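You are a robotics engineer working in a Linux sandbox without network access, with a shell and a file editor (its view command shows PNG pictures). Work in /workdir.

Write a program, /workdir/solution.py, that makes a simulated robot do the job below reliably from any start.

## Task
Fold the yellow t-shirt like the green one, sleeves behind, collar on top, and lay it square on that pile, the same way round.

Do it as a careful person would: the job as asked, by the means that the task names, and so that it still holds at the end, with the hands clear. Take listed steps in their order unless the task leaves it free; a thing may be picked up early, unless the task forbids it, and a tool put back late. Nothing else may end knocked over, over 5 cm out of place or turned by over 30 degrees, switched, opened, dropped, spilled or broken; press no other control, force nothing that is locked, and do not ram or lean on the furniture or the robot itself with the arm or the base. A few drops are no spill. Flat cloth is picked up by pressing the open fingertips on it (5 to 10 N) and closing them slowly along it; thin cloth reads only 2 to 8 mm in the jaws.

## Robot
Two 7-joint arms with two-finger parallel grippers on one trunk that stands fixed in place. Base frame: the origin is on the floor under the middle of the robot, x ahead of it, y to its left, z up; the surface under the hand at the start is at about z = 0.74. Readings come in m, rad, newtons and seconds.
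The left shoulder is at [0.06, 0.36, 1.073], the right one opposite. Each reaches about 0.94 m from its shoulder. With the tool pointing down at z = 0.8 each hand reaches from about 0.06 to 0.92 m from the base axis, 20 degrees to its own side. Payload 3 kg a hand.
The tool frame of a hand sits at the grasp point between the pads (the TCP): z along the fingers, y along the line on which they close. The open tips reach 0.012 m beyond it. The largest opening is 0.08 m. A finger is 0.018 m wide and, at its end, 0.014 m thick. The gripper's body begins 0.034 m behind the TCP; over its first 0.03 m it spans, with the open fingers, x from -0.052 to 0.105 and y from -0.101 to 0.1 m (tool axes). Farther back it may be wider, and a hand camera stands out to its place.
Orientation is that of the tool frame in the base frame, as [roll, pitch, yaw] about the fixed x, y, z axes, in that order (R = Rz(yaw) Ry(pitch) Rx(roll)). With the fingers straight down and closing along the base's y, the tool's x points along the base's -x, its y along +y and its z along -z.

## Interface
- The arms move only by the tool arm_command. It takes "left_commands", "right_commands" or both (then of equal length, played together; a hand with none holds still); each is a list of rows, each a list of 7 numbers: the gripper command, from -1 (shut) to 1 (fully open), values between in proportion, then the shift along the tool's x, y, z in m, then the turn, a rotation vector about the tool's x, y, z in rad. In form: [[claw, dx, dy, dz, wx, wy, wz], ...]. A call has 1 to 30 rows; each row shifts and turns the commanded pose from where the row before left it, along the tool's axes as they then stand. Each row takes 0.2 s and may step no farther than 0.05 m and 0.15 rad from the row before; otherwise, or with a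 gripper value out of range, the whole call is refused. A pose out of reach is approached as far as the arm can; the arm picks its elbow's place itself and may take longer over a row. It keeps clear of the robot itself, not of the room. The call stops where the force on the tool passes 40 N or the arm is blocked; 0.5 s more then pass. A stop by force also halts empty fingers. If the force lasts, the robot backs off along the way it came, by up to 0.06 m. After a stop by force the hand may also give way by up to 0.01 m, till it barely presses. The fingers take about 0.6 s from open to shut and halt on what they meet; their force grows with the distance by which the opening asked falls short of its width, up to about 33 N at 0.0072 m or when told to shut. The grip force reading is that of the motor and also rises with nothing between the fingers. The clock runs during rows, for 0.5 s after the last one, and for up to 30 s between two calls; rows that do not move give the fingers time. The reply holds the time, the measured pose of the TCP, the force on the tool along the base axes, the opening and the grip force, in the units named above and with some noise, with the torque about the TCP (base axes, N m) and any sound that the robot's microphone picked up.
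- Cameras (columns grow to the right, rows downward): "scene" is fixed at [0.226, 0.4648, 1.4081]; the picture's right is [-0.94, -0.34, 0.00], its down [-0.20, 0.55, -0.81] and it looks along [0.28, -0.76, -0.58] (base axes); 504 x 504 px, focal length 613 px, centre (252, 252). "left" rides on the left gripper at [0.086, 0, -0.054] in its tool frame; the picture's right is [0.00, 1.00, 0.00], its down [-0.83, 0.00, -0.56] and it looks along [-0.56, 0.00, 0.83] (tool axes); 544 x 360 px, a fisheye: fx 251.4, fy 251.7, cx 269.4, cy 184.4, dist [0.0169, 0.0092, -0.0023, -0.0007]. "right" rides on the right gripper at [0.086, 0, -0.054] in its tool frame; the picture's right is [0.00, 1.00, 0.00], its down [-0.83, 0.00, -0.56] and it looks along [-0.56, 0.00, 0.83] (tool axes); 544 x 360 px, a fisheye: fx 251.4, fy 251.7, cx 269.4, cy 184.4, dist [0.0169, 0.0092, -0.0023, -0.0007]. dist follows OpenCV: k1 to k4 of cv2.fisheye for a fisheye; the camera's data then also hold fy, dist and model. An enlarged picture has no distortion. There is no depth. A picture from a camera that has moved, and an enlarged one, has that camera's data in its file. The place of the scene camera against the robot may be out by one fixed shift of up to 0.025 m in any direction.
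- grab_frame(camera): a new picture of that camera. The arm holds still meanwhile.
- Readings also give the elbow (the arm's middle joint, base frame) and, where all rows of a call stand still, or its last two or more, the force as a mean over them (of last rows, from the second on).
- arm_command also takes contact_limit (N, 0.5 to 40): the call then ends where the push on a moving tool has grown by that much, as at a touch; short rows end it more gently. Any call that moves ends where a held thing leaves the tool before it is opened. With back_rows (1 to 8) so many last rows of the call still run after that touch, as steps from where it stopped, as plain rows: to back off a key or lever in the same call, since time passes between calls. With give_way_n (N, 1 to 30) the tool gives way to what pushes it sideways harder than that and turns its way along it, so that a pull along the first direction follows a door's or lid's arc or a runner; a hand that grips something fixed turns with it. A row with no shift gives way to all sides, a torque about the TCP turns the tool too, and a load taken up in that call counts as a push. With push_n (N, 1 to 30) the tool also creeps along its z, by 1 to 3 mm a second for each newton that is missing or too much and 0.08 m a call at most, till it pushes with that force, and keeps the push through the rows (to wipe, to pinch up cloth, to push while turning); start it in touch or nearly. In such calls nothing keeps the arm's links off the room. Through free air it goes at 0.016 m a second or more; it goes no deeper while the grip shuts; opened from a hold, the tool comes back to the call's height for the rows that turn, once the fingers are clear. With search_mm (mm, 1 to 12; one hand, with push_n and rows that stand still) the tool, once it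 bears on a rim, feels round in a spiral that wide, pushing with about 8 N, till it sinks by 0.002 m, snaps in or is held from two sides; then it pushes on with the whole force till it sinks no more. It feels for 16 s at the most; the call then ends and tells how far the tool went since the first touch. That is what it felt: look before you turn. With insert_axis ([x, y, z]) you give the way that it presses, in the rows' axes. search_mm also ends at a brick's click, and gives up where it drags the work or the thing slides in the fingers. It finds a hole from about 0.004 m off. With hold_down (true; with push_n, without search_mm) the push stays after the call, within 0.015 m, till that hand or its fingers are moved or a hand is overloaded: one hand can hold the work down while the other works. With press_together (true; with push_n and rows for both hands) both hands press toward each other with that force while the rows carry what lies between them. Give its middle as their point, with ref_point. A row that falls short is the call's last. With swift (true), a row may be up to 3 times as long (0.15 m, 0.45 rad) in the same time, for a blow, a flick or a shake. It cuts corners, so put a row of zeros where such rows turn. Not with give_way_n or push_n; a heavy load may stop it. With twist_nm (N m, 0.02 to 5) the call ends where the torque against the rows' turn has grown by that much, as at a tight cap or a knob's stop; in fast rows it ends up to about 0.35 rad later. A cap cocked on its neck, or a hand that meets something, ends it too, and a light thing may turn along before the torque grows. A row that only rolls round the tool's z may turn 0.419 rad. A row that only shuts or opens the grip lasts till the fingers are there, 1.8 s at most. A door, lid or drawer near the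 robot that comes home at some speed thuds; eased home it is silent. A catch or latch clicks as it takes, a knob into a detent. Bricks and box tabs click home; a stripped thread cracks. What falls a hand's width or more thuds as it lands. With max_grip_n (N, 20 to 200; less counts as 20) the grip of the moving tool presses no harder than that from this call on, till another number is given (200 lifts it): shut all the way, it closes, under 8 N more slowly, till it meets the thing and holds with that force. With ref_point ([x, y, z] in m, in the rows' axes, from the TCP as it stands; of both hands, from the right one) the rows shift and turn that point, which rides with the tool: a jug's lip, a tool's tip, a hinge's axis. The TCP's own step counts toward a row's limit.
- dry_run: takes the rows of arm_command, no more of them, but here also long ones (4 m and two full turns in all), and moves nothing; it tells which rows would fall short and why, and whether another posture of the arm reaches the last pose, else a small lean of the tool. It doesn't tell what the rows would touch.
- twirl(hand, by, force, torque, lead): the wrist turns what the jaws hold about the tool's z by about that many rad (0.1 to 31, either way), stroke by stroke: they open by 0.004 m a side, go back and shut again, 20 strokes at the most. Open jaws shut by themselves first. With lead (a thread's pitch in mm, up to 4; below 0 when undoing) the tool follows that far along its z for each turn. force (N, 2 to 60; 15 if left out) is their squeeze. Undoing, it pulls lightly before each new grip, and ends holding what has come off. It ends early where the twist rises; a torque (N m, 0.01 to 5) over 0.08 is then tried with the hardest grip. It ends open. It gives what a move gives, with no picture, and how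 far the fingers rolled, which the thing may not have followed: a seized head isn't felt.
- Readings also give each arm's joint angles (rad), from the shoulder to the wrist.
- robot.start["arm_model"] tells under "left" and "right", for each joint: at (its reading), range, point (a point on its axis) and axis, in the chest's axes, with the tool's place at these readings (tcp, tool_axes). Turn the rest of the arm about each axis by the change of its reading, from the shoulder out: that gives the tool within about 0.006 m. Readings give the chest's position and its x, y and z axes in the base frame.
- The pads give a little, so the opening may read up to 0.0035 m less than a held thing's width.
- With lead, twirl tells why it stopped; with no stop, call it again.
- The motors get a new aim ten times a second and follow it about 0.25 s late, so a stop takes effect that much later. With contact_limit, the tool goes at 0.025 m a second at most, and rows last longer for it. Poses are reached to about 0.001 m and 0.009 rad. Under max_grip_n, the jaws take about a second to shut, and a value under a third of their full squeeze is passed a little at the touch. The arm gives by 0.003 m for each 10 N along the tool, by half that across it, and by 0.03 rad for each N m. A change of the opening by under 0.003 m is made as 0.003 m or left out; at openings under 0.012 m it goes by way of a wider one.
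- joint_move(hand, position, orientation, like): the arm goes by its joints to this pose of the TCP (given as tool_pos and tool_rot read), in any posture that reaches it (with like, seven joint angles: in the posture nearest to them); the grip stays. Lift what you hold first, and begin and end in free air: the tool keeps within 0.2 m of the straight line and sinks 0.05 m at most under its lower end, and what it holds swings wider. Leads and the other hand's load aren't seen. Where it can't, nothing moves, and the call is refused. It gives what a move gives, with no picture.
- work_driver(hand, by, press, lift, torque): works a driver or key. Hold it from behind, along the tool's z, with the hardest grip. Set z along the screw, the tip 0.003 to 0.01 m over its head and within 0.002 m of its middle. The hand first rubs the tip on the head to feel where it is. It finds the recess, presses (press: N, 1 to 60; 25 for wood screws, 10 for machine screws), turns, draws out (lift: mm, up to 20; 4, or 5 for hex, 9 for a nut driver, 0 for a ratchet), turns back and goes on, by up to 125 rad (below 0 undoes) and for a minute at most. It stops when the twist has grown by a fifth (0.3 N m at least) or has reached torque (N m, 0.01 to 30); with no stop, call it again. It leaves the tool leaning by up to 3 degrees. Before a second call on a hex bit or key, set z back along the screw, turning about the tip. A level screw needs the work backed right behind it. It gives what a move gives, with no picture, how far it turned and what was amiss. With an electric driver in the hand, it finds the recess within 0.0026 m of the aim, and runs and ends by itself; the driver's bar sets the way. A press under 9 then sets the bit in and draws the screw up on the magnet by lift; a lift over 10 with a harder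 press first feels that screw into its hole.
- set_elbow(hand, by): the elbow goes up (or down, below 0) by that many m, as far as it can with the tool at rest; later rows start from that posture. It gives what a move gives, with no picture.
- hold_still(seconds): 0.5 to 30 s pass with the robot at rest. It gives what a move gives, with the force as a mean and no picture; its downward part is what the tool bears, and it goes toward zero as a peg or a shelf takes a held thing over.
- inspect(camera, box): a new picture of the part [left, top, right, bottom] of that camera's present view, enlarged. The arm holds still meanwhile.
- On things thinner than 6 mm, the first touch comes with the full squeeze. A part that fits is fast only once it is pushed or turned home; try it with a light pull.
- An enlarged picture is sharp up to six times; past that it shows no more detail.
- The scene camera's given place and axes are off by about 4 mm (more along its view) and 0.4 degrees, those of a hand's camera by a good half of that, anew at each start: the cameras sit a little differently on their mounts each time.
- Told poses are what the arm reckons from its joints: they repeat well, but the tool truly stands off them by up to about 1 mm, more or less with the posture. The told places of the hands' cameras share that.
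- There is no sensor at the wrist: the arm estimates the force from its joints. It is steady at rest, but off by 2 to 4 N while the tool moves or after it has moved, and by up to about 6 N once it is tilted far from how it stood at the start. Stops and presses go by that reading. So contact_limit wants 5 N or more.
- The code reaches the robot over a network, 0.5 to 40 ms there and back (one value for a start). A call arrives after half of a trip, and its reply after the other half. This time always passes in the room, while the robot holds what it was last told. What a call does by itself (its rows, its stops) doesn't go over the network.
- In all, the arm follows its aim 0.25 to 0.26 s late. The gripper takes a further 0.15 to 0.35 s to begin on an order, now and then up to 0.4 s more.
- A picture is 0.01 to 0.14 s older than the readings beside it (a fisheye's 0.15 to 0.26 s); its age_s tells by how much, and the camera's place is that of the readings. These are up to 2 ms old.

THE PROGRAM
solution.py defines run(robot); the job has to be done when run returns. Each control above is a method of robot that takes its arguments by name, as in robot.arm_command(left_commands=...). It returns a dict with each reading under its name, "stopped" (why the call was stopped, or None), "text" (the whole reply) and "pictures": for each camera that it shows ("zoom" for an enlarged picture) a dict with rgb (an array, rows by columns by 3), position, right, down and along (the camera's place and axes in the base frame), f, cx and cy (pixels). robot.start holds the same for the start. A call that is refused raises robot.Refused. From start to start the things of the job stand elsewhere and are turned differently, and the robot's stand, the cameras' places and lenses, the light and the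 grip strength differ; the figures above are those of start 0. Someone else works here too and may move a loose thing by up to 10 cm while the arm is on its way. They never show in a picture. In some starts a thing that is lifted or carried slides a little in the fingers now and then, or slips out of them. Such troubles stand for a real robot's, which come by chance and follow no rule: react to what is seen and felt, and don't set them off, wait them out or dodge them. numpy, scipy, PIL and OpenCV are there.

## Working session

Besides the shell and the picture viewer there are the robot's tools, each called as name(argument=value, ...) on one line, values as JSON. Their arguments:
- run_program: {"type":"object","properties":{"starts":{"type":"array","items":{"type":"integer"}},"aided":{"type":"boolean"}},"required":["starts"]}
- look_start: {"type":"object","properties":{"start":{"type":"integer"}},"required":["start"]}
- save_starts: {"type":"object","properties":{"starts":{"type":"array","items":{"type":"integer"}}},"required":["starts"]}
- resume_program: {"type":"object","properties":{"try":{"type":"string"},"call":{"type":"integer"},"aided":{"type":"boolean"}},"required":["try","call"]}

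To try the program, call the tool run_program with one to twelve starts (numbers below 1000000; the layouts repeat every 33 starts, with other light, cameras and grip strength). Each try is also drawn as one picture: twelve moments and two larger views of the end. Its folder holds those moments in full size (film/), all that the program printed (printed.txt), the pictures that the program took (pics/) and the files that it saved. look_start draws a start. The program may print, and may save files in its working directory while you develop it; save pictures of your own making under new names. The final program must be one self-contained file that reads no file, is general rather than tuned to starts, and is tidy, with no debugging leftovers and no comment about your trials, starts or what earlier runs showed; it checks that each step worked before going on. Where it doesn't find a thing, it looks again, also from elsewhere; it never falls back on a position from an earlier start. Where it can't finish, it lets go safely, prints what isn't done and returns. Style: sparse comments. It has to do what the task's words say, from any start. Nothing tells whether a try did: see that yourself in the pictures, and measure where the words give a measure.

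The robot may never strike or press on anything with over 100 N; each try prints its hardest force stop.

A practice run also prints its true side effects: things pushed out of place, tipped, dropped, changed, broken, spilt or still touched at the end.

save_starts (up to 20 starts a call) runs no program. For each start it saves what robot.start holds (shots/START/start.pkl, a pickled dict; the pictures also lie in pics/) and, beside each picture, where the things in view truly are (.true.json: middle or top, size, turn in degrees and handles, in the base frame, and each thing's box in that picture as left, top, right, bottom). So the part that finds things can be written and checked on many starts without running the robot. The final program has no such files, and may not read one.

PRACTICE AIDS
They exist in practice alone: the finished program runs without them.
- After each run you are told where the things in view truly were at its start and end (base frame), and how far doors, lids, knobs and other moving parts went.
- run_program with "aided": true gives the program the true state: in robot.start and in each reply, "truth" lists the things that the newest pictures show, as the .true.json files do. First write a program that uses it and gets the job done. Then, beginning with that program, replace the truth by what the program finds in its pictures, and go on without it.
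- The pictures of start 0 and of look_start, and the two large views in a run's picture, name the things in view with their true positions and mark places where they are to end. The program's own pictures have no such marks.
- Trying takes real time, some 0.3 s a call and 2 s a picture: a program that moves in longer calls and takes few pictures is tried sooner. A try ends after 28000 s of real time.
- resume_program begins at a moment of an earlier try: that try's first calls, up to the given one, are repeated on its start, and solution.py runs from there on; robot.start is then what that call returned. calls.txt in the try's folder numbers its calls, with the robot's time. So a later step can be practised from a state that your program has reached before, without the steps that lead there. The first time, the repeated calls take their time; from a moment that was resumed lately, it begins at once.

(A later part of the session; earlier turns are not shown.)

```bash
cd /workdir && sed -n 420,820p dev/sol.py
```

```text
def colours(pic, z):
    """Masks on the top view at that height; the table's wood is the reference for the colour cast."""
    f = np.log(cv2.GaussianBlur(resample(pic, GRID, z).astype(np.float32), (0, 0), 0.8) + 2)
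    gr, bl, lum = f[..., 1] - f[..., 0], f[..., 2] - f[..., :2].mean(-1), f[..., 1]
    woody = (gr > -0.4) & (gr < 0) & (bl > -0.62) & (bl < -0.15) & (lum > 3.5)
    if woody.sum() < 100:
        raise Trouble("the table is not in view")
    gr, bl = gr - np.median(gr[woody]), bl - np.median(bl[woody])
    return dict(yellow=(bl < -0.36) & (gr > -0.27) & (gr < 0.1), green=(gr > 0.4) & (bl < 0.68), blueness=bl,
                wood=(np.abs(bl) < 0.25) & (np.abs(gr) < 0.12) & (lum > 2.5))


def cloth_mask(pics, z=TABLE + 0.006):
    seen = [colours(p, z) for p in pics]
    m = np.any([s["yellow"] for s in seen], 0) & ~np.any([opened(s["wood"], 2) for s in seen], 0)
    return ndimage.binary_fill_holes(biggest(opened(m, 3)))


def depth_map(m):
    """Distance from the outline, positive inside."""
    inside, outside = (cv2.distanceTransform(k.astype(np.uint8), cv2.DIST_L2, 5) for k in (m, ~m))
    return RES * np.where(m, inside - 0.5, 0.5 - outside)


def sample(image, p):
    uv = to_px(p)
    return ndimage.map_coordinates(image, [uv[..., 1], uv[..., 0]], order=1, mode="nearest")


def filled(polygon):
    return cv2.fillPoly(np.zeros(GRID.shape[:2], np.uint8), [np.round(16 * to_px(polygon)).astype(np.int32)], 1, shift=4) > 0


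def rim(polygon, step=0.008):
    """Points along a polygon and their outward normals."""
    points, normals = [], []
    sign = -np.sign(cv2.contourArea(polygon.astype(np.float32), True))
    for a, b in zip(polygon, np.roll(polygon, -1, 0)):
        n = int(round(norm(b - a) / step))
        points += [a + (b - a) * (k + 0.5) / n for k in range(n)]
        normals += [sign * perp(unit(b - a))] * n
    return np.array(points), np.array(normals)


def folded(*sides):
    """The pattern with these sides folded in."""
    return np.c_[PATTERN[:, 0], PATTERN[:, 1].clip(-FOLD if -1 in sides else -1, FOLD if 1 in sides else 1)]


def fit_pattern(m, pattern=PATTERN, near=None):
    """The pose of the pattern that shares most outline with the mask and leaves little cloth outside."""
    depth, shape = depth_map(m), depth_map(filled(pattern + [0.4, 0]))
    points, normals = rim(pattern)
    cloth = GRID[::5, ::5][m[::5, ::5]]

    def score(origins, angle, band):
        axes = Frame([0, 0], angle).axes
        inner, outer = (np.clip(sample(depth, origins[:, None] + (points + s * band * normals) @ axes) / band, -1, 1) for s in (-1, 1))
        stray = np.clip(-sample(shape, (cloth - origins[:, None]) @ axes.T + [0.4, 0]) / 0.02, 0, 1)
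        return (np.clip((inner - outer) / 2, 0, 1) ** 2).mean(1) - 1.5 * stray.mean(1)

    C = outline(m)
    N = (np.roll(C, -4, 0) - np.roll(C, 4, 0))[::3]
    N = np.sign(cv2.contourArea(C.astype(np.float32), True)) * np.c_[N[:, 1], -N[:, 0]] / (norm(N)[:, None] + 1e-9)
    guesses = []
    for angle in np.radians(np.arange(0, 360, 5)) if near is None else near + np.radians(np.arange(-20, 21, 4)):
        axes = Frame([0, 0], angle).axes
        i, j = np.nonzero(N @ (normals @ axes).T > 0.94)
        votes = np.histogram2d(*(C[::3][i] - (points @ axes)[j]).T, bins=[np.arange(-0.3, 1.6, 0.01), np.arange(-1.1, 1.2, 0.01)])[0]
        votes = cv2.GaussianBlur(votes, (0, 0), 0.8)
        peaks = np.argwhere((votes == cv2.dilate(votes, np.ones((3, 3)))) & (votes >= 0.4 * votes.max()))
        origins = peaks[np.argsort(-votes[tuple(peaks.T)])[:8]] * 0.01 + [-0.295, -1.095]
        s = score(origins, angle, 0.012)
        guesses.append((s.max(), *origins[s.argmax()], angle))
    simplex = np.vstack([np.zeros(3), np.diag([0.008, 0.008, 0.04])])
    best = min((minimize(lambda v: -score(v[None, :2], v[2], 0.008)[0], guess[1:], method="Nelder-Mead",
                         options=dict(initial_simplex=guess[1:] + simplex, xatol=1e-3, fatol=2e-3))
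                for guess in sorted(guesses)[-8:]), key=lambda fit: fit.fun)
    return Frame(best.x[:2], best.x[2]), -best.fun


def misfit(m, polygon, margin=0.012):
    """Area of the polygon that the cloth leaves bare, and of cloth outside it."""
    depth = depth_map(filled(polygon))
    return area(~m & (depth > margin)), area(m & (depth < -margin))


def neckline(pics, F, z=TABLE + 0.004):
    """How plainly the stitches of the deep front neckline show."""
    q = np.stack(np.meshgrid(np.arange(-0.03, 0.11, 0.001), np.arange(-0.09, 0.09, 0.001), indexing="ij"), -1)
    a = np.linspace(-1.0, 1.0, 41)
    deep, wide, shift, skew = (v[..., None] for v in np.meshgrid(np.arange(50, 73), [49, 54, 59], np.arange(-9, 10, 3), np.arange(-6, 7, 3)))
    rows = np.round(30 + deep - 50 * (1 - np.cos(a)) + skew * np.sin(a)).astype(int)
    columns = np.round(90 + shift + wide * np.sin(a)).astype(int)
    best = 0
    for pic in pics:
        lum = np.log(resample(pic, F.out(q), z)[..., :2].mean(-1).astype(np.float32) + 4)
        dark = cv2.GaussianBlur(lum, (0, 0), 3.5) - cv2.GaussianBlur(lum, (0, 0), 1.0)
        best = max(best, np.percentile(dark[rows, columns], 30, axis=-1).max())
    return best


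def rectangle(m):
    """The frame of the rectangle round the mask, along its longer side, and its size."""
    C = outline(m)
    centre, size, angle = cv2.minAreaRect((1000 * C).astype(np.float32))
    F = Frame(np.array(centre) / 1000, np.radians(angle + 90 * (size[1] > size[0])))
    Q, size = F.into(C), np.sort(size)[::-1] / 1000
    sides = [Q[(np.abs(Q[:, 0]) < 0.35 * size[0]) & (k * Q[:, 1] > 0.3 * size[1])] for k in (1, -1)]
    slope = np.mean([np.polyfit(*q.T, 1)[0] if len(q) > 20 else 0 for q in sides])
    return Frame(F.origin, F.angle + slope), size


def pile_frame(m):
    """The frame of a folded shirt, pointing to the end that has the notch of the collar."""
    F, size = rectangle(m)
    if np.abs(size / 2 - PILE).max() > 0.02:
        return None
    s, t = F.into(GRID[m]).T
    notch = [(k * s)[np.abs(np.abs(t) - 0.05) < 0.012].max() - (k * s)[np.abs(t) < 0.012].max() for k in (1, -1)]
    note("   pile", F.origin, np.degrees(F.angle), size, "notch", np.array(notch))  #D
    F = Frame(F.origin, F.angle + np.pi * (notch[1] > notch[0]))
    return Frame(F.out([0.005, 0]), F.angle)


# ---------------------------------------------------------------- the workplace

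class Site:
    """The table's near edge (x) and its edge by the wall (y), the other things on it, and the pile."""

    def __init__(self, g):
        for x, z in ((0.40, 1.22), (0.55, 1.25), (0.48, 1.1)):
            g.hurry({"left": ([x, 0.12, z + 0.03], down()), "right": ([x + 0.02, -0.26, z], down())})
            seen = [colours(g.picture(h, tag="site"), TABLE) for h in HANDS]
            yellow, wood, green = (np.any([s[k] for s in seen], 0) for k in ("yellow", "wood", "green"))
            shirt, pile = biggest(opened(yellow, 3)), biggest(opened(green, 5))
            if area(shirt) > 0.01 and area(pile) > 0.02:
                break
        else:
            raise Trouble("the shirt or the pile is not in view")
        x, y = GRID[:, 0, 0], GRID[0, :, 1]
        bare = opened(seen[0]["wood"] | shirt | pile, 3)
        self.edge = x[biggest((bare[:, (y > -0.15) & (y < 0.35)].mean(1) > 0.6)[:, None])[:, 0]].min()
        share = (wood & (np.abs(seen[0]["blueness"]) < 0.15) | pile)[(x > self.edge + 0.02) & (x < self.edge + 0.5)].mean(0)
        self.wall = g.wall = y[biggest(((share > 0.4) | (y > GRID[pile][:, 1].mean()))[:, None])[:, 0]].min()
        other = opened(~seen[0]["wood"] & ~ndimage.binary_dilation(shirt, iterations=12), 4)
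        other &= (GRID[..., 0] > self.edge + 0.03) & (GRID[..., 0] < min(self.edge + 0.55, 0.9)) & (GRID[..., 1] > 0.15)
        self.high = GRID[other][:, 1].min(initial=0.5)
        self.pile = Frame(GRID[seen[1]["green"] & pile].mean(0) if area(seen[1]["green"] & pile) > 0.02 else GRID[pile].mean(0), 0)
        self.shirt = GRID[shirt].mean(0)
        self.home = None  # where the pile stood, once it has been slid
        self.line = max(self.edge + 0.16, 0.48)
        note("site", self.edge, self.wall, self.high, self.pile.origin, self.shirt)  #D

    @property
    def low(self):
        return corners(self.pile)[:, 1].max() + 0.012

    def free(self, p, R, width):
        """Whether a hand at this pose is clear of the table, the pile and the wall."""
        finger = width / 2 + 0.035
        hull = p + np.array([[0, finger, -0.02], [0, -finger, -0.02], [0.1, 0, -0.045], [-0.052, 0, -0.055],
                             *[[a, b, -0.034] for a in (-0.025, 0.025) for b in (-0.1, 0.1)]]) @ R.T
        floor = np.where(off_pile(self.pile, hull[:, :2]) < 0.012, PILE_TOP, TABLE)
        return (hull[:, 2] > floor + 0.003).all() and hull[:, 1].min() > self.wall + 0.01


def over_pile(g, site, shift=(0, 0), z=1.12):
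    """Takes the right hand above the pile and returns a close-up of it."""
    c = site.pile.origin + shift
    if g.pos("left")[1] < c[1] + 0.45 or g.pos("left")[2] < 1.0:
        g.hurry({"left": ([0.48, max(c[1] + 0.5, 0.25), 1.2], outward("left"), 1.0)})
    x = np.clip(c[0], 0.45, 0.68)
    g.swing([x, max(c[1] + 0.05, site.wall + 0.2), z], down(-1.5), [0, -0.2, 0.1, 2.1, 0.2, 1.2, 1.5])
    box = c + np.array([[a, b] for a in (-0.2, 0.2) for b in (-0.27, 0.2)])
    return g.close_up("right", g.picture("right", tag="pile"), at_height(box, TABLE), "pile")


def find_pile(g, site):
    for shift, z in (((0, 0), 1.12), ((0, 0.08), 1.25), ((0.1, 0.05), 1.25), ((-0.1, 0.05), 1.25)):
        pic = over_pile(g, site, shift, z)
        m = biggest(opened(colours(pic, PILE_TOP - 0.004)["green"], 5))
        pile = pile_frame(m) if m.any() else None
        if pile:
            site.pile = pile
            step = np.gradient(np.median(colours(pic, TABLE)["blueness"][np.abs(GRID[:, 0, 0] - pile.origin[0]) < 0.1], 0))
            step[np.abs(GRID[0, :, 1] - site.wall) > 0.025] = 0
            if step.max() > 0.03 and pile.origin[1] < site.wall + 0.25:
                site.wall = g.wall = GRID[0, step.argmax(), 1]
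            note("pile", pile.origin, np.degrees(pile.angle), "wall", site.wall, step.max(), [(t["centre"][:2], t["yaw"] + 90) for t in g.robot.grab_frame(camera="right").get("truth") or [] if "folded" in t["name"]])  #D
            return
    raise Trouble("the pile is not in view")


def view(g, site, tag=""):
    """Looks at the shirt with both hands; returns its mask and the close-ups."""
    x, y = site.shirt
    for x, y, z in ((x, y, 1.17), (x, y, 1.27), (0.55, -0.15, 1.27), (0.55, 0.2, 1.27)):
        y = np.clip(y, site.wall + 0.38, 0.25)
        g.hurry({h: ([np.clip(x, 0.48, 0.62), y + SIDE[h] * 0.17, z], outward(h), 1.0) for h in HANDS})
        pics = [g.picture(h, tag=tag) for h in HANDS]
        m = cloth_mask(pics)
        if area(m) > 0.012:
            pics = [g.close_up(h, pic, at_height(outline(m), TABLE), tag) for h, pic in zip(HANDS, pics)]
            m = cloth_mask(pics)
            site.shirt = GRID[m].mean(0)
            g.log(tag)  #D
            return m, pics
    raise Trouble("the shirt is not in view")


# ---------------------------------------------------------------- handling cloth

def pinch_pose(site, h, p, across, prefer, width=BITE, floor=TABLE):
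    """The tool rotation that closes most nearly along `across` at p, or None."""
    p = np.array([*p, floor + 0.016])
    azimuth = heading(p - shoulder(h))
    options = []
    for skew in (0, 0.35, -0.35, 0.7, -0.7, 1.2, -1.2):
        for yaw in heading(across) + skew + np.pi * np.arange(-2.5, 3):
            if -3.5 < SIDE[h] * (yaw - azimuth) < 1.7:
                options += [(3 * abs(skew) + abs(wrap(yaw - prefer)) + 2 * abs(tilt), yaw, tilt)
                            for tilt in (0, 0.12, -0.12, 0.24, -0.24, 0.36, -0.36, 0.48, 0.6)]
    for _, yaw, tilt in sorted(options):
        R = down(yaw, tilt)
        if span(h, p, R) < STRETCH - 0.003 and site.free(p, R, width):
            return R


def pinch(g, spots, width=BITE, top=TABLE + 0.006):
    """Presses the open fingers on {hand: (xy, rotation)} and shuts them; tells whether all hold cloth."""
    claw = claw_of(width)
    g.hurry({h: ([*p, top + 0.12], R, claw) for h, (p, R) in spots.items()})
    g.route({h: ([*p, top + 0.06],) for h, (p, R) in spots.items()},
            {h: ([*p, top + TIP],) for h, (p, R) in spots.items()} | {"rows": 3}, slack=0.03)
    g.log("  near")  #D
    rows = [[float(c), 0, 0, 0, 0, 0, 0] for c in [claw, *np.linspace(claw, -1, 4)]]
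    g.call("arm_command", **{h + "_commands": rows for h in spots}, push_n=6.0)
    g.claw.update({h: -1.0 for h in spots})
    g.log("  shut")  #D
    if all(g.holds(h) for h in spots):
        return True
    release(g, spots)
    return False


def release(g, hands, shift=(0, 0)):
    g.route({h: (None, None, claw_of(0.025)) for h in hands} | {"rows": 2})
    g.route(*[{h: (g.pos(h) + [*shift, rise],) for h in hands} for rise in (0.02, 0.08)], slack=0.03)


def check_hold(g, hands):
    if not all(g.holds(h) for h in hands):
        raise Trouble("the cloth slipped out")


def let_go(g, site):
    """Lays whatever is held on the free part of the table and lifts the open hands."""
    held = [h for h in HANDS if g.holds(h)]
    shut = [h for h in HANDS if g.claw[h] == -1]
    steps = []
    if held and max(g.pos(h)[2] for h in held) > 0.85:
        mid = np.mean([g.pos(h) for h in held], 0)
        x, y, drop = site.line, (site.low + site.high) / 2, min(g.pos(h)[2] for h in shut) - 0.80
        legs = [{h: (g.pos(h) + [x + dx - mid[0], y - mid[1], dz],) for h in shut} for dx, dz in ((0.1, 0), (-0.08, -drop))]
        steps.append(lambda: g.route(*legs, slack=0.1))
        site.shirt = np.array([x, y])
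    apart = 0.04 * unit(g.pos("left") - g.pos("right"))
    steps += [lambda: g.route({h: (None, None, claw_of(0.04)) for h in HANDS} | {"rows": 3}),
              lambda: g.route({h: (g.pos(h) + 0.06 * UP,) for h in HANDS}, slack=0.1),
              lambda: g.route({h: (g.pos(h) + SIDE[h] * apart * (g.pos(h)[1] > site.wall + 0.25),) for h in HANDS}, slack=0.1)]
    steps += [lambda h=h: g.route({h: ([*g.pos(h)[:2], max(g.pos(h)[2], 0.9)],)}, {h: ([0.5, 0.22 * SIDE[h], 1.12],)}, slack=0.1)
              for h in HANDS * 2] + [g.tuck_right]
    for step in steps:
        try:
            step()
        except Trouble:
            pass


# ---------------------------------------------------------------- from the heap to an open shirt

def tip_spot(site, h, m, rank, inset):
    """Where and how to pinch the point of the outline that ranks highest among those in reach."""
    C, P = outline(m)[::2], GRID[m]
    for tip in C[np.argsort(-rank(C))]:
        way = unit(tip - P[norm(P - tip) < 0.045].mean(0))
        p = tip - inset * way
        floor = PILE_TOP if off_pile(site.pile, p) < 0.02 else TABLE
        if p[0] > site.edge + 0.015 and reaches(h, [*p, floor + 0.016], down()):
            R = pinch_pose(site, h, p, perp(way), -SIDE[h] * np.pi / 2, 0.05, floor)
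            if R is not None:
                return p, R, floor
    raise Trouble("the shirt is out of reach")


def take_tip(g, site, h, m, rank, inset=0.018, thick=0.008):
    p, R, floor = tip_spot(site, h, m, rank, inset)
    return pinch(g, {h: (p, R)}, 0.05, floor + thick)


def string_out(g, site):
    """Shakes out what the left hand holds and draws it along the table."""
    x, y0 = site.line, site.low + 0.06
    y1 = min(y0 + 0.55, site.high - 0.06)
    top, p = TABLE + 0.54, g.pos("left")
    shake = [{"left": ([x, y0 + 0.1, z],), "speed": 0.6} for z in (top - 0.11, top, top - 0.11, top)]
    g.route({"left": (p + 0.12 * UP,)}, {"left": ([x, y0 + 0.1, top], outward("left")), "speed": 0.35}, *shake,
            {"left": ([x, y0, top - 0.03],)}, spin=2.0, slack=0.04)
    check_hold(g, ["left"])
    g.route({"left": ([x, y1 - 0.04, 0.80],), "speed": 0.3},
            {"left": ([x, y1, 0.775],), "right": ([x - 0.03, y1 - 0.42, 1.13], outward("right")), "speed": 0.4}, spin=2.0)
    site.shirt = np.array([x, y1 - 0.2])


def trail(g, site):
    """The mask of the strung-out shirt and the distance of its points from the left hand."""
    pic = g.picture("right", tag="trail")
    m = cloth_mask([pic])
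    if area(m) < 0.008:
        raise Trouble("the shirt is not in view")
    hand = g.pos("left")[:2]
    return cloth_mask([g.close_up("right", pic, at_height(outline(m), TABLE), "trail")]), lambda P: norm(P - hand) * (P[:, 1] < hand[1])


def spread(g, site):
    """Shakes out what both hands hold by its ends and lays it down, drawing it away from the robot."""
    gap, y = norm(g.pos("left") - g.pos("right")) + 0.005, min((site.low + site.high) / 2, site.low + 0.34)
    end = np.clip(site.edge + 0.38, 0.72, 0.8)
    x, top = max(site.line, 0.52), TABLE + 0.35

    def both(x, z, slack=0.0, **pace):
        return {h: ([x, y + SIDE[h] * (gap - slack) / 2, z], outward(h)) for h in HANDS} | pace
    shake = [both(x + 0.05, top - 0.05, 0.08, speed=0.5), both(x - 0.03, top + 0.04, speed=0.6)] * 2
    g.route({h: (g.pos(h) + 0.1 * UP,) for h in HANDS}, both(x, top), *shake, both(end - 0.3, top), speed=0.3, slack=0.04)
    check_hold(g, HANDS)
    g.route(both(end - 0.3, top - 0.05), both(end - 0.04, 0.79), both(end, 0.765), slack=0.03)
    release(g, HANDS)
    site.shirt = np.array([end - 0.15, y])


def unfold(g, site, m, attempt):
    """What trails farthest behind a held point is a corner; two such corners lie across the shirt."""
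    g.tuck_right()
    way = toward(2.1 * attempt - 0.1)
    if not take_tip(g, site, "left", m, lambda C: C @ way, 0.022, 0.017):
        return
    for k in range(4):
        string_out(g, site)
        m, distance = trail(g, site)
        note("length", distance(outline(m)).max())  #D
        if distance(outline(m)).max() > (0.43, 0.43, 0.38, 0.3)[k]:
            break
        release(g, ["left"])
        g.tuck_right()
        if not take_tip(g, site, "left", m, distance):
            return
    for inset in (0.018, 0.028):
        if take_tip(g, site, "right", m, distance, inset):
            return spread(g, site)
        g.hurry({"right": ([site.line - 0.03, g.pos("left")[1] - 0.42, 1.13], outward("right"))})
        m, distance = trail(g, site)
    release(g, ["left"])


# ---------------------------------------------------------------- the side folds

def side_spots(site, m, F, side):
    """The cuff and the hem corner of one side in the pattern's frame, and how far they are out of place."""
    Q = F.into(GRID[m]) * [1, side]
    found = []
    for q, way, radius in ((CUFF, [-0.1, 1], 0.06), (HEM, [1, 1], 0.08)):
        near = Q[norm(Q - q) < radius]
        if len(near) < 20:
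            return None
        found.append(near[np.argmax(near @ way)])
    spots = (np.array(found) + [[0.004, -0.016], [-0.018, -0.006]]) * [1, side]
    P = F.out(spots)
    if P[:, 0].min() < site.edge + 0.012:
        return None
    for order in sorted([(0, 1), (1, 0)], key=lambda o: P[o[1], 1] - P[o[0], 1]):
        poses = {h: (P[i], pinch_pose(site, h, P[i], perp(F.axis), heading(P[1 - i] - P[i]))) for h, i in zip(HANDS, order)}
        if P[order[0], 1] > P[order[1], 1] - 0.08 and all(R is not None for _, R in poses.values()):
            held = {h: np.array([spots[i, 0], abs(spots[i, 1]) - BITE / 2]) for h, i in zip(HANDS, order)}
            return poses, held, norm(np.array(found) - [CUFF, HEM]).max()


def lay(g, site, held, crease):
    """Hangs the shirt by one side and draws it toward the robot till its near fold line lies at x = crease."""
    way = np.sign(held["left"][0] - held["right"][0])
    middle = strip_place(site, way)
    y = {h: middle + way * (held[h][0] - LENGTH / 2) + SIDE[h] * 0.002 for h in HANDS}
    t = {h: held[h][1] for h in HANDS}

    def pose(touch, slip=0.0, clear=0.0):
        """The shirt lies on the table from its far cuff up to the line `touch`."""
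        return {h: ([crease + FOLD - min(touch, t[h]) + slip, y[h], TABLE + 0.025 + clear + max(t[h] - touch, 0)], outward(h)) for h in HANDS}
    first, slip = -CUFF[1], 0.03
    while slip > -0.2 and not all(reaches(h, *v) for h, v in pose(first, slip, 0.02).items()):
```

```bash
cd /workdir && sed -n 820,1180p dev/sol.py
```

```text
    while slip > -0.2 and not all(reaches(h, *v) for h, v in pose(first, slip, 0.02).items()):
        slip -= 0.01
    note("   slip", slip, "middle", middle, "crease", crease)  #D
    x = max((g.pos("left")[0] + g.pos("right")[0]) / 2, 0.5)
    g.route({h: (g.pos(h) + 0.12 * UP,) for h in HANDS}, pose(first, x - crease - FOLD + first, 0.02), pose(first, slip, 0.02),
            speed=0.3, slack=0.03)
    g.log("  hung")  #D
    check_hold(g, HANDS)
    g.route(pose(first, slip), pose(first + 0.06, slip - 0.02), pose(min(t.values()), 0.025), pose(max(t.values()), 0.025), pose(1))
    g.log("  laid")  #D
    site.shirt = np.array([crease + FOLD, middle])
    return -way * np.pi / 2 + np.pi


def fold_over(g, radius, way):
    """Carries what each hand holds along `way` over a fold line at that distance, without pulling on it."""
    check_hold(g, HANDS)
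    legs = [{h: ([*(g.pos(h)[:2] + 2 * r * share * way), TABLE + 0.026 + 0.006 * share + r * rise],
                 turn([*perp(way), 0], 0.35 * share) @ g.aim[h]) for h, r in radius.items()}
            for share, rise in ((0.1, 0.3), (0.3, 0.62), (0.5, 0.75), (0.72, 0.6), (0.92, 0.28), (1, 0))]
    g.route(*legs, speed=0.15)
    g.log("  folded")  #D
    release(g, HANDS, 0.012 * way)


def fold_near_side(g, site, tries):
    """Gets the shirt flat on its front and folds the near side in; returns the heading from neck to hem."""
    holds = 0
    for attempt in tries:
        m, pics = view(g, site, "flat")
        F, score = fit_pattern(m)
        near = 1 if F.axis[1] > 0 else -1
        grips = {k: side_spots(site, m, F, k * near) for k in (1, -1)} if score > 0.2 and area(m) > 0.06 else {}
        grips = {k: v for k, v in grips.items() if v}
        note("fit", score, "area", area(m), F.origin, np.degrees(F.angle), "neck", neckline(pics, F), {k: round(v[2], 3) for k, v in grips.items()})  #D
        if not grips or holds > 4 or off_pile(site.pile, GRID[m]).min() == 0 and area(m) < 0.1:
            unfold(g, site, m, attempt)
            holds = 0
            continue
        front = neckline(pics, F) > 0.025
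        side = -1 if front else 1
        if side not in grips or -side in grips and grips[side][2] > grips[-side][2] + 0.035:
            side = -side
        poses, held, error = grips[side]
        way = np.sign(held["left"][0] - held["right"][0])
        back_up = front != (side * near * way > 0)
        crease = max(0.44 - 0.012 * way, site.edge + 0.025)
        cover = area(m & filled(F.out(PATTERN))) / area(filled(F.out(PATTERN)))
        ready = back_up and (cover > 0.85 and error < 0.035 or site.edge > 0.37 and error < 0.05)
        note("  side", side, "back_up", back_up, "cover", cover, "ready", ready, held)  #D
        if not pinch(g, poses):
            continue
        holds += 1
        if back_up and not ready and site.edge <= 0.37:
            crease = max(crease, site.edge + 0.17)
        lay(g, site, held, crease)
        if ready:
            fold_over(g, {h: held[h][1] - FOLD + ROLL for h in HANDS}, np.array([1.0, 0]))
            return way * np.pi / 2
        release(g, HANDS)
    raise Trouble("the shirt would not lie flat")


def fold_line(m, F, side, s):
    """How far the outline lies from the middle line there."""
    Q = F.into(GRID[m])
    return (side * Q[np.abs(Q[:, 0] - s) < 0.025, 1]).max(initial=0)


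def fold_far_side(g, site, angle):
    near = 1 if angle > 0 else -1
    for _ in range(3):
        m, pics = view(g, site, "one")
        F, score = fit_pattern(m, folded(near), angle)
        lines = np.array([fold_line(m, F, near, s) for s in (0.07, 0.22, 0.38)])
        bare, stray = misfit(m, F.out(folded(near)))
        grip = side_spots(site, m, F, -near)
        note("one", score, F.origin, np.degrees(F.angle), "lines", lines, "bare/stray cm2", 1e4 * bare, 1e4 * stray, grip and grip[2])  #D
        if not grip or np.abs(lines - FOLD).max() > 0.022 or bare > 0.0025 or stray > 0.002:
            raise Trouble("the first fold is untidy")
        poses, held, _ = grip
        if pinch(g, poses):
            line = {h: FOLD + (FOLD - np.interp(held[h][0], (0.07, 0.22, 0.38), lines)) / 2 for h in HANDS}
            fold_over(g, {h: held[h][1] + BITE / 4 - line[h] + ROLL for h in HANDS}, near * perp(F.axis))
            site.shirt = F.out([LENGTH / 2, 0])
            return
    raise Trouble("the far side could not be pinched")


def find_strip(g, site, angle):
    """The frame of the strip on its middle line, and its width at the shoulders."""
    m, pics = view(g, site, "strip")
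    F, score = fit_pattern(m, folded(1, -1), angle)
    stations = np.array([0.06, 0.14, 0.22, 0.30, 0.38])
    left, right = (np.array([fold_line(m, F, k, s) for s in stations]) for k in (1, -1))
    slope, offset = np.polyfit(stations, (left - right) / 2, 1)
    F = Frame(F.out([0, offset]), F.angle + slope)
    bare, stray = misfit(m, F.out(folded(1, -1)))
    note("strip", score, F.origin, np.degrees(F.angle), "widths", left + right, "bare/stray cm2", 1e4 * bare, 1e4 * stray)  #D
    if np.abs(left + right - 2 * FOLD).max() > 0.03 or bare > 0.0015 or stray > 0.001:
        raise Trouble("the side folds are untidy")
    return F, left[0] + right[0]


# ---------------------------------------------------------------- sliding the pile

def plan_stroke(site, goal):
    """The stroke that gets the pile nearest to the goal: hooking it toward the robot's middle, or pushing it away."""
    pile, angle = site.pile, facing_pile(site.pile)[0]
    need, options = goal - pile.origin, []
    for k in range(4):
        yaw, facing, hooked = angle - k % 2 * np.pi / 2, angle + k * np.pi / 2, k in (1, 2)
        R, gap = down(yaw, -0.2 if hooked else -0.38), (0.024, 0.017)[k % 2]
        for skew in np.linspace(-0.4, 0.4, 17):
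            way = toward(facing + skew)
            start = pile.origin - (PILE[k % 2] + gap) / np.cos(skew) * way
            clear = start[1] > site.wall + max(0.034, 0.135 * abs(np.cos(yaw))) and start[0] > 0.36
            if clear and need @ way > 0.012 and span("right", [*start, 0.763], R) < STRETCH + 0.012:
                options.append((start, way, need @ way, (gap - 0.011) / np.cos(skew), R, yaw, TABLE + (0.024 if hooked else 0.0175)))
    return max(options, key=lambda option: option[2], default=None)


def stroke(g, site, goal):
    """Slides the pile toward the goal with two fingertips on one of its sides; tells whether there was one to use."""
    plan = plan_stroke(site, goal)
    if plan is None:
        return False
    start, way, length, lead, R, yaw, z = plan
    note("stroke", start, way, length, np.degrees(yaw))  #D
    above = [start[0], max(start[1], site.wall + 0.16), 0.9]
    if start[1] < site.wall + 0.25:
        g.swing(above, R, [1.1, 0.7, -1.1, 2.3, 0.9, 0.7, -yaw - 0.6], -0.18)
    else:
        g.hurry({"right": ([*start, 1.0], R)}, {"right": (above,)})
    end = start + way * (length + lead)
    try:
        g.spare_wall(g.plan([{"right": ([*p, z],)} for p in (start, end)], 0.2, 1)[0])
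        g.route({"right": ([*start + [0, 0.02 * (start[1] < site.wall + 0.1)], 0.83], R, claw_of(0.07))}, speed=0.15)
        g.route({"right": ([*start, 0.81],)}, {"right": ([*start, z],)}, speed=0.05, spin=0.5, contact_limit=12)
        g.log("  down")  #D
        g.route({"right": ([*end, z],)}, speed=0.05, contact_limit=20)
        g.log("  slid")  #D
        site.pile = Frame(site.pile.origin + length * way, site.pile.angle)
        g.route({"right": (g.pos("right") + [*-0.015 * way, 0.006],)})
    except Trouble:
        pass
    x, y, _ = g.pos("right")
    g.route({"right": ([x, y + 0.003, 0.87],)}, {"right": ([x, max(y, site.wall + 0.22), 0.92],)}, slack=0.03)
    return True


def pair(centre, z, angle, gap, roll=0.0, tilts=(-0.2, -0.2), claw=None):
    """Both hands side by side, facing along `angle`."""
    across = perp(toward(angle))
    return {h: ([*(centre + SIDE[h] * gap / 2 * across), z], turn([*across, 0], roll) @ down(angle - SIDE[h] * np.pi / 2, tilt), claw)
            for h, tilt in zip(HANDS, tilts)}


def facing_pile(pile):
    """The heading of the hands over the pile, and 1 where the collar lies that way."""
    way = 1 if pile.axis[0] > 0 else -1
    return heading(way * pile.axis), way


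def doubling(pile, gap):
    """Legs that hang the strip over the pile, lay its lower half, and bring the upper half back over it."""
    angle, way = facing_pile(pile)

    def at(s, height, roll):
        return pair(pile.out([s, 0]), PILE_TOP + height, angle, gap, way * roll, (-0.42, -0.06))
    return ([at(0.04, 0.44, 0)], [at(0.04, 0.41, 0), at(-0.005, 0.37, 0.1), at(-0.13, 0.24, 0.4)],
            [at(-0.12 + 0.18 * np.sin(a), 0.035 + 0.19 * np.cos(a), 0.4) for a in np.radians([15, 35, 55, 72, 90])])


def strain(site, pile):
    """By how much the hands would be short of reach or of room at a pile in that place."""
    angle, _ = facing_pile(pile)
    poses = [pair(pile.out([s, 0]), PILE_TOP + z, angle, 0.17, roll, (-0.42, -0.06)) for s, z, roll in ((0.04, 0.44, -0.45), (-0.13, 0.24, 0), (0.06, 0.035, 0))]
    return (max(0, *(span("left", *leg["left"][:2]) - STRETCH for leg in poses))
            + max(0, *(site.wall + 0.165 - leg["right"][0][1] for leg in poses)))


def pile_goal(site, obstacle=None):
    """The nearest place for the pile that both hands reach and that is clear of the obstacle's points."""
    here = site.pile

    def cost(shift):
        pile = Frame(here.origin + shift, here.angle)
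        over = max(0, min(site.edge + 0.005, corners(here)[:, 0].min()) - corners(pile)[:, 0].min())
        crowd = 0 if obstacle is None else max(0, 0.022 - off_pile(pile, obstacle).min())
        skew = abs(wrap(heading(shift) - facing_pile(here)[0] - np.pi / 2)) * shift.any()
        return norm(shift) + 10 * strain(site, pile) + 30 * (over + crowd) + 0.05 * (skew > 0.35)
    shifts = (np.array([a, b]) for a in 0.015 * np.arange(-12, 5) for b in 0.015 * np.arange(18))
    return here.origin + min((v for v in shifts if v @ toward(facing_pile(here)[0] - 0.35) <= 0), key=cost)


def strip_place(site, way):
    """The y for the middle of the shirt that leaves room for the pile; way is 1 with the collar toward it."""
    low = max(site.low, corners(Frame(pile_goal(site), site.pile.angle))[:, 1].max() + 0.012)
    return min(max(low + 0.075, -0.09) if way > 0 else low + 0.04, site.high - 0.015 - LENGTH) + LENGTH / 2


def fetch_pile(g, site, F):
    """Slides the pile into the reach of both hands; tells whether it had to."""
    obstacle = F.out(rim(np.array([[-0.045, 0.1], [LENGTH, 0.1], [LENGTH, -0.1], [-0.045, -0.1]]))[0])
    for k in range(5):
        meant = site.pile
        find_pile(g, site)
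        if k == 0 and site.home:
            site.home = Frame(site.home.origin + site.pile.origin - meant.origin, site.home.angle)
        goal = pile_goal(site, obstacle)
        note("goal", goal, "strain", strain(site, site.pile))  #D
        if strain(site, site.pile) < 0.012 or k == 4:
            break
        site.home = site.home or site.pile
        if not stroke(g, site, goal):
            break
    if strain(site, site.pile) > 0.05:
        raise Trouble("the pile could not be brought within reach")


def find_stack(g, site):
    """The middle of the pile with whatever lies on it, or None."""
    seen = colours(over_pile(g, site, z=1.2), PILE_TOP + 0.005)
    for m in (seen["green"], seen["green"] | seen["yellow"]):
        m = biggest(opened(m, 3))
        if area(m) > 0.03 and np.abs(rectangle(m)[1] / 2 - PILE).max() < 0.025:
            return rectangle(m)[0].origin


def return_pile(g, site):
    """Slides the pile back to where it stood; returns how far from there it ends."""
    if site.home is None:
        return 0.0
    first, before = site.pile, find_stack(g, site)
    for _ in range(4):
        if norm(site.home.origin - site.pile.origin) < 0.025 or not stroke(g, site, site.home.origin):
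            break
        after = find_stack(g, site)
        if before is not None and after is not None:
            site.pile = Frame(first.origin + after - before, first.angle)
        note("back", site.pile.origin, "home", site.home.origin, before, after)  #D
    return norm(site.home.origin - site.pile.origin)


# ---------------------------------------------------------------- onto the pile

def lift_strip(g, site, F, gap):
    """Hangs the strip from the hands at its shoulders and turns it to face the pile's way."""
    final, way = facing_pile(site.pile)
    facing, centre = heading(way * F.axis), F.out([0.02, 0])
    top = np.array([0.55, (centre + 0.14 * F.axis)[1]])
    beside = np.array([np.clip(site.pile.origin[0], 0.55, 0.62), site.pile.origin[1] + 0.2])
    g.route(*[pair(centre + along * (top - centre), z, facing + turned * (final - facing), gap + taut * TAUT)
              for along, z, turned, taut in ((0.2, 0.85, 0, 0.2), (0.55, 0.95, 0.15, 0.5), (0.85, 1.05, 0.4, 0.8), (1, 1.2, 0.75, 1))],
            speed=0.2, spin=0.8, slack=0.03)
    g.log("  hung")  #D
    check_hold(g, HANDS)
    g.route(pair((top + beside) / 2, 1.22, final, gap + TAUT), pair(beside, 1.22, final, gap + TAUT), speed=0.15, spin=0.8, slack=0.03)
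    g.log("  turned")  #D


def take_shoulders(g, site, angle):
    """Pinches both shoulders of the strip; returns its frame and the gap between the hands."""
    for _ in range(3):
        F, width = find_strip(g, site, angle)
        facing, gap, centre = heading(facing_pile(site.pile)[1] * F.axis), max(width - 0.04, 0.15), F.out([0.02, 0])
        g.hurry(pair(centre, 0.97, facing / 2, gap + 0.1, claw=claw_of(BITE)), pair(centre, 0.87, facing, gap + 0.02))
        if pinch(g, {h: (np.array(p[:2]), R) for h, (p, R, _) in pair(centre, 0, facing, gap).items()}):
            return F, gap
        g.hurry(pair(centre, 0.87, facing, gap + 0.02), pair(centre, 0.97, facing / 2, gap + 0.1))
    raise Trouble("the shoulders could not be pinched")


def stack(g, site, angle):
    F, gap = take_shoulders(g, site, angle)
    lift_strip(g, site, F, gap)
    seen = pile_frame(biggest(opened(np.any([colours(g.picture(h, tag="turned"), PILE_TOP - 0.004)["green"] for h in HANDS], 0), 5)))
    note("  pile seen", seen and seen.origin, site.pile.origin)  #D
    if seen and norm(seen.origin - site.pile.origin) > 0.018:
        if site.home:
            site.home = Frame(site.home.origin + seen.origin - site.pile.origin, site.home.angle)
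        site.pile = seen
        if strain(site, seen) > 0.03:
            raise Trouble("the pile was moved out of reach")
    hang, lower, upper = doubling(site.pile, gap + TAUT)
    g.route(*hang, {"rows": 3}, speed=0.12, spin=0.8, slack=0.03)
    check_hold(g, HANDS)
    g.route(*lower, speed=0.13, slack=0.03)
    g.log("  lower")  #D
    g.route(*upper, speed=0.13, slack=0.03)
    g.log("  upper")  #D
    site.shirt = site.pile.origin
    release(g, HANDS, 0.01 * site.pile.axis)
    g.hurry({"left": (g.pos("left") + [0, 0.2, 0.2],), "right": (g.pos("right") + [0, 0.04, 0.15],)})


def flaw(g, site):
    """How far the packet's outline is from the pile's, at worst."""
    pic = over_pile(g, site, z=1.2)
    m = cloth_mask([pic], PILE_TOP + 0.012)
    if area(m) < 0.02:
        return 1.0
    Q = site.pile.into(GRID[m])
    edges = np.r_[Q.max(0) - PILE, -Q.min(0) - PILE]
    bare, stray = misfit(m, corners(site.pile), 0.02)
    neck = neckline([pic], Frame(site.pile.out([Q[:, 0].max(), 0]), site.pile.angle + np.pi), PILE_TOP + 0.02)
    note("packet edges", edges, "bare/stray", 1e4 * bare, 1e4 * stray, "neck", neck, [t for t in g.robot.grab_frame(camera="right").get("truth") or [] if "t-shirt" in t["name"]])  #D
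    return max(np.abs(edges).max(), 0.03 * (bare > 0.001))


def fold_and_stack(g, site, tries):
    angle = fold_near_side(g, site, tries)
    fold_far_side(g, site, angle)
    fetch_pile(g, site, find_strip(g, site, angle)[0])
    stack(g, site, angle)
    if flaw(g, site) > 0.025:
        return  #D
        raise Trouble("the shirt does not lie square on the pile")


def run(robot):
    g = Rig(robot)
    try:
        site = Site(g)
        find_pile(g, site)
    except Trouble as why:
        print(f"Not done, nothing was touched: {why}.")
        return
    tries = iter(range(20))
    problem = None
    for _ in range(8):
        try:
            fold_and_stack(g, site, tries)
            problem = None
            break
        except Trouble as why:
            problem = why
            note("TROUBLE", why)  #D
            let_go(g, site)
    try:
        off = return_pile(g, site)
        g.tuck_right()
        g.hurry({h: (None, None, 1.0) for h in HANDS} | {"left": ([0.4, 0.3, 1.2], outward("left"), 1.0)})
        if off > 0.04:
            print(f"Not done: the pile is {100 * off:.0f} cm from where it stood.")
    except Trouble as why:
        let_go(g, site)
        print(f"Not done: the pile may not be back in its place: {why}.")
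    g.log("end")  #D
    print(f"Not done: the shirt is not folded on the pile: {problem}." if problem else "The shirt lies folded on the pile.")
```

```bash
cd /workdir && ls && ls dev && cat dev/lg.sh && cat dev/t3.py && cat dev/data.py && cat dev/ed.py && cat dev/sv.py && cat dev/fake.py
```

```text
dev
pics
runs
shots
solution.py
start0
base.py
data.py
e1.py
e10.py
e11.py
e12.py
e2.py
e3.py
e4.py
e5.py
e6.py
e7.py
e8.py
e9.py
ed.py
fake.py
flat023.pkl
ikt.py
kin.py
lay.py
lg.sh
m1.png
m2.png
mont.py
pk.py
pv.py
rigid.py
sol.py
sol_v1.py
sol_v2.py
sv.py
t1.py
t2.py
t3.py
tools.py
vis.py
zv.py
#!/bin/bash
# lg.sh run start...
r=$1; shift
for s in "$@"; do echo "=== $s"; grep -v -e '^   pile ' -e '^   swing' -e 'every row is in' -e '^free goal' -e '^site' -e '^goal' runs/${r}_start$s/log.txt | sed -e 's/ w0[.0-9]*//g' -e 's/ F\[[^]]*\]//' -e 's/\[ /[/g; s/  */ /g' | cut -c1-${W:-210}; done
import sys; sys.path.insert(0,'dev')
import pickle,cv2,numpy as np, sol_v2 as S, time
from sol_v2 import *
S.note=lambda *a:None
def fit_pattern(m, pattern=PATTERN, near=None, part=None, stray_weight=1.5, bare_weight=0.0):
    depth, shape = depth_map(m), depth_map(filled(pattern + [0.4, 0]))
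    points, normals = rim(pattern, 0.005 if part else 0.008)
    if part: 
        k=part(points); points,normals=points[k],normals[k]
    cloth = GRID[::5, ::5][m[::5, ::5]]
    chest=np.array([[s,t] for s in (0.06,0.1,0.14) for t in np.linspace(-0.12,0.12,5)])
    def score(origins, angle, band):
        axes = Frame([0, 0], angle).axes
        inner, outer = (np.clip(sample(depth, origins[:, None] + (points + s * band * normals) @ axes) / band, -1, 1) for s in (-1, 1))
        stray = np.clip(-sample(shape, (cloth - origins[:, None]) @ axes.T + [0.4, 0]) / 0.02, 0, 1)
        bare=np.clip(-sample(depth, origins[:, None]+chest@axes)/0.02,0,1)
        return (np.clip((inner - outer) / 2, 0, 1) ** 2).mean(1) - stray_weight * stray.mean(1)-bare_weight*bare.mean(1)
    C = outline(m)
    N = (np.roll(C, -4, 0) - np.roll(C, 4, 0))[::3]
    N = np.sign(cv2.contourArea(C.astype(np.float32), True)) * np.c_[N[:, 1], -N[:, 0]] / (norm(N)[:, None] + 1e-9)
    guesses = []
    for angle in np.radians(np.arange(0, 360, 5)) if near is None else near + np.radians(np.arange(-20, 21, 4)):
        axes = Frame([0, 0], angle).axes
        i, j = np.nonzero(N @ (normals @ axes).T > 0.94)
        votes = np.histogram2d(*(C[::3][i] - (points @ axes)[j]).T, bins=[np.arange(-0.3, 1.6, 0.01), np.arange(-1.1, 1.2, 0.01)])[0]
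        votes = cv2.GaussianBlur(votes, (0, 0), 0.8)
        peaks = np.argwhere((votes == cv2.dilate(votes, np.ones((3, 3)))) & (votes >= 0.4 * votes.max()))
        origins = peaks[np.argsort(-votes[tuple(peaks.T)])[:8]] * 0.01 + [-0.295, -1.095]
        s = score(origins, angle, 0.012)
        guesses.append((s.max(), *origins[s.argmax()], angle))
    simplex = np.vstack([np.zeros(3), np.diag([0.008, 0.008, 0.04])])
    best = min((minimize(lambda v: -score(v[None, :2], v[2], 0.008)[0], guess[1:], method="Nelder-Mead",
                         options=dict(initial_simplex=guess[1:] + simplex, xatol=1e-3, fatol=2e-3))
                for guess in sorted(guesses)[-8:]), key=lambda fit: fit.fun)
    return Frame(best.x[:2], best.x[2]), -best.fun

def stitch(pics,F,z,centre,radii,spread):
    """How plainly a dark line runs round the neck within these radii."""
    r,a=np.meshgrid(np.arange(radii[0]-0.008,radii[1]+0.008,0.0007),np.linspace(-spread,spread,25*4),indexing='ij')
    q=np.stack([centre+r*np.cos(a),r*np.sin(a)],-1)
    best=0
    for pic in pics:
        rgb=resample(pic,F.out(q),z).astype(np.float32)
        lum=np.log(rgb[...,:2].mean(-1)+4).reshape(len(r),-1,4).mean(-1)
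        lum=ndimage.gaussian_filter1d(lum,1.0,axis=0)
        dark=(np.minimum(lum[:-10],lum[10:])-lum[5:-5])[6:-6].clip(-0.02,0.06)
        total=dark[:,0]
        for column in dark.T[1:]:
            total=column+np.max([ndimage.shift(total,k,order=0,cval=-9)-0.004*k*k for k in (-2,-1,0,1,2)],0)
        best=max(best,total.max()/dark.shape[1])
    return best
if __name__=='__main__':
  D=pickle.load(open('dev/flat023.pkl','rb'))
  q=np.stack(np.meshgrid(np.arange(-0.03,0.11,0.0015),np.arange(0.19,-0.19,-0.002),indexing='ij'),-1)
  q=np.stack(np.meshgrid(np.arange(-0.03,0.15,0.002),np.arange(0.19,-0.19,-0.002),indexing='ij'),-1)
  out=[];t0=time.time()
  for i,d in enumerate(D):
    F,sc=fit_pattern(d['m'],part=lambda P:(P[:,0]<0.07),stray_weight=1.0,bare_weight=1.0)
    d['F2']=(F.origin,F.angle); d['sc2']=sc
    fr=stitch(d['pics'],F,0.745,0.005,(0.045,0.07),0.8); bk=stitch(d['pics'],F,0.745,-0.1,(0.12,0.142),0.35)
    p=min(d['pics'],key=lambda p:np.linalg.norm(np.array(p['position'][:2])-F.origin))
    im=S.resample(p,F.out(q),0.745)[...,::-1].copy()
    cv2.polylines(im,[np.round(np.c_[(0.19-PATTERN[:,1])/0.002,(PATTERN[:,0]+0.03)/0.002]).astype(np.int32)],True,(255,0,0),1)
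    im=np.vstack([np.zeros((16,190,3),np.uint8),im])
    cv2.putText(im,f"{i}: {sc:.2f} f{fr*1e3:.0f} b{bk*1e3:.0f}",(2,12),0,0.5,(255,255,255),1); out.append((sc,im))
  print(time.time()-t0); pickle.dump(D,open('dev/flat023.pkl','wb'))
  ims=[im for _,im in sorted(out,key=lambda o:-o[0])]
  while len(ims)%10: ims.append(0*ims[0])
  cv2.imwrite('dev/m1.png',np.vstack([np.hstack(ims[i:i+10]) for i in range(0,len(ims),10)]))
"""cache of masks and pictures of the two-hand views"""
import sys,glob,pickle,os,numpy as np
sys.path.insert(0,'/workdir/dev')
import sol_v2 as S
S.note=lambda *a:None
def views(run,tags=('flat','one','strip')):
    for f in sorted(glob.glob(f'runs/{run}/v*_rz.pkl')):
        tag=f.split('_')[-2]
        if tag not in tags: continue
        n=int(f.split('/')[-1][1:4]); l=f.replace(f'v{n:03d}',f'v{n-1:03d}').replace('_rz','_lz')
        if not os.path.exists(l): continue
        yield f.split('start')[1].split('/')[0]+' '+str(n),tag,[pickle.load(open(k,'rb')) for k in (l,f)]
if __name__=='__main__':
    out=[]
    for name,tag,pics in views('023_start*',('flat',)):
        m=S.cloth_mask(pics)
        if S.area(m)<0.045: continue
        if out and (m^out[-1]['m']).sum()<0.03*m.sum(): continue
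        F,sc=S.fit_pattern(m)
        out.append(dict(name=name,m=m,pics=pics,F=(F.origin,F.angle),sc=sc))
    pickle.dump(out,open('dev/flat023.pkl','wb')); print(len(out))
class Ed:
    def __init__(s,f='/workdir/dev/sol.py'): s.f=f; s.s=open(f).read()
    def rep(s,a,b,cnt=1):
        assert s.s.count(a)>=1,a
        s.s=s.s.replace(a,b,cnt)
    def between(s,a,b,new):
        i=s.s.index(a); j=s.s.index(b,i); s.s=s.s[:i]+new+s.s[j:]
    def save(s): open(s.f,'w').write(s.s)
"""ortho montage of the two-hand views of runs: sv.py cols width run[:lo-hi]..."""
from dev.tools import *
import sys
cols,w=int(sys.argv[1]),int(sys.argv[2])
ims=[];lab=[]
for r in sys.argv[3:]:
    lo,hi=0,999
    if ':' in r: r,p=r.split(':'); lo,hi=map(int,p.split('-'))
    for f in sorted(glob.glob(f'runs/{r}/v*_rz.pkl')):
        n=int(f.split('/')[-1][1:4]); tag=f.split('_')[-2]
        if not lo<=n<=hi or tag in('pile',) or (tag=='trail' and 'T' not in sys.argv[0]+__import__('os').environ.get('T','')): continue
        p=load(f); im=ortho(p,0.25,0.95,-0.25,0.45,0.7/w,z=0.745)
        ims.append(im[:w,:w,::-1].copy()); lab.append(r.split('start')[1]+' '+str(n)+' '+tag)
cv2.imwrite('dev/m1.png',mont(ims,cols,w,lab))
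"""Kinematic stand-in: replays the pictures of a run in order. fake.py start run"""
import sys,pickle,numpy as np,runpy,os,glob,time
from scipy.spatial.transform import Rotation as Rot
M=runpy.run_path('/workdir/solution.py')
class Fake:
    class Refused(Exception): pass
    def __init__(s,start,pics):
        s.start=pickle.load(open(f'/workdir/shots/{start}/start.pkl','rb'))
        s.start['clock']=0.; s.st=dict(s.start); s.pics=pics; s.k=0; s.arm=M['Arm'](s.start['arm_model']['right'])
    def _set(s,st,q):
        st['right_joint angles']=np.round(q,3).tolist(); st['right_elbow']=s.arm.chain(q)[0][3].tolist()
    def arm_command(s,swift=False,**kw):
        st=dict(s.st,stopped=None)
        for h in ('left','right'):
            rows=kw.get(h+'_commands')
            if not rows: continue
            assert 1<=len(rows)<=30
            p=np.array(st[h+'_tool_pos']);R=Rot.from_euler('xyz',st[h+'_tool_rot']).as_matrix(); q=np.array(st['right_joint angles'])
            for r in rows:
                k=3 if swift else 1
                assert abs(r[0])<=1 and np.linalg.norm(r[1:4])<=0.05*k and np.linalg.norm(r[4:])<=0.15*k,r
                p=p+R@r[1:4];R=R@Rot.from_rotvec(r[4:]).as_matrix()
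                if h=='right': q=s.arm.step(q,p,R)
            if h=='right': s._set(st,q)
            st[h+'_tool_pos']=p.tolist();st[h+'_tool_rot']=Rot.from_matrix(R).as_euler('xyz').tolist();st[h+'_width']=max(0.004,(r[0]+1)*0.04)
        st['clock']+=0.5+0.2*max(len(kw.get(h+'_commands',[])) for h in ('left','right'))
        s.st=st; return st
    def joint_move(s,hand,position,orientation,like):
        st=dict(s.st,stopped=None); st['right_tool_pos']=position; st['right_tool_rot']=orientation; s._set(st,np.array(like)); st['clock']+=2; s.st=st; return st
    def dry_run(s,**kw): return {'text':'ok'}
    def _pic(s,name,suffix):
        c=[f for f in s.pics[s.k:] if f.endswith(suffix+'.pkl')]
        if not c: c=[f for f in s.pics if f.endswith(suffix+'.pkl')][-1:]
        else: s.k=s.pics.index(c[0])+1
        return dict(s.st,pictures={name:pickle.load(open(c[0],'rb'))})
    def grab_frame(s,camera):
        if sys._getframe(1).f_code.co_name!='ask': return {}
        return s._pic(camera,'_'+camera[0])
    def inspect(s,camera,box): return s._pic('zoom','_'+camera[0]+'z')
    def hold_still(s,seconds): return s.st
if __name__=='__main__':
    os.makedirs('/tmp/f',exist_ok=True); os.chdir('/tmp/f'); os.system('rm -f /tmp/f/*')
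    M['run'](Fake(int(sys.argv[1]),sorted(glob.glob(f'/workdir/runs/{sys.argv[2]}_start{sys.argv[1]}/v*.pkl'))))
    os.system(r"sed -e 's/ F\[[^]]*\]//g' -e 's/  */ /g' log.txt | grep -v -e '^ pile' -e possible | cut -c1-150")
```

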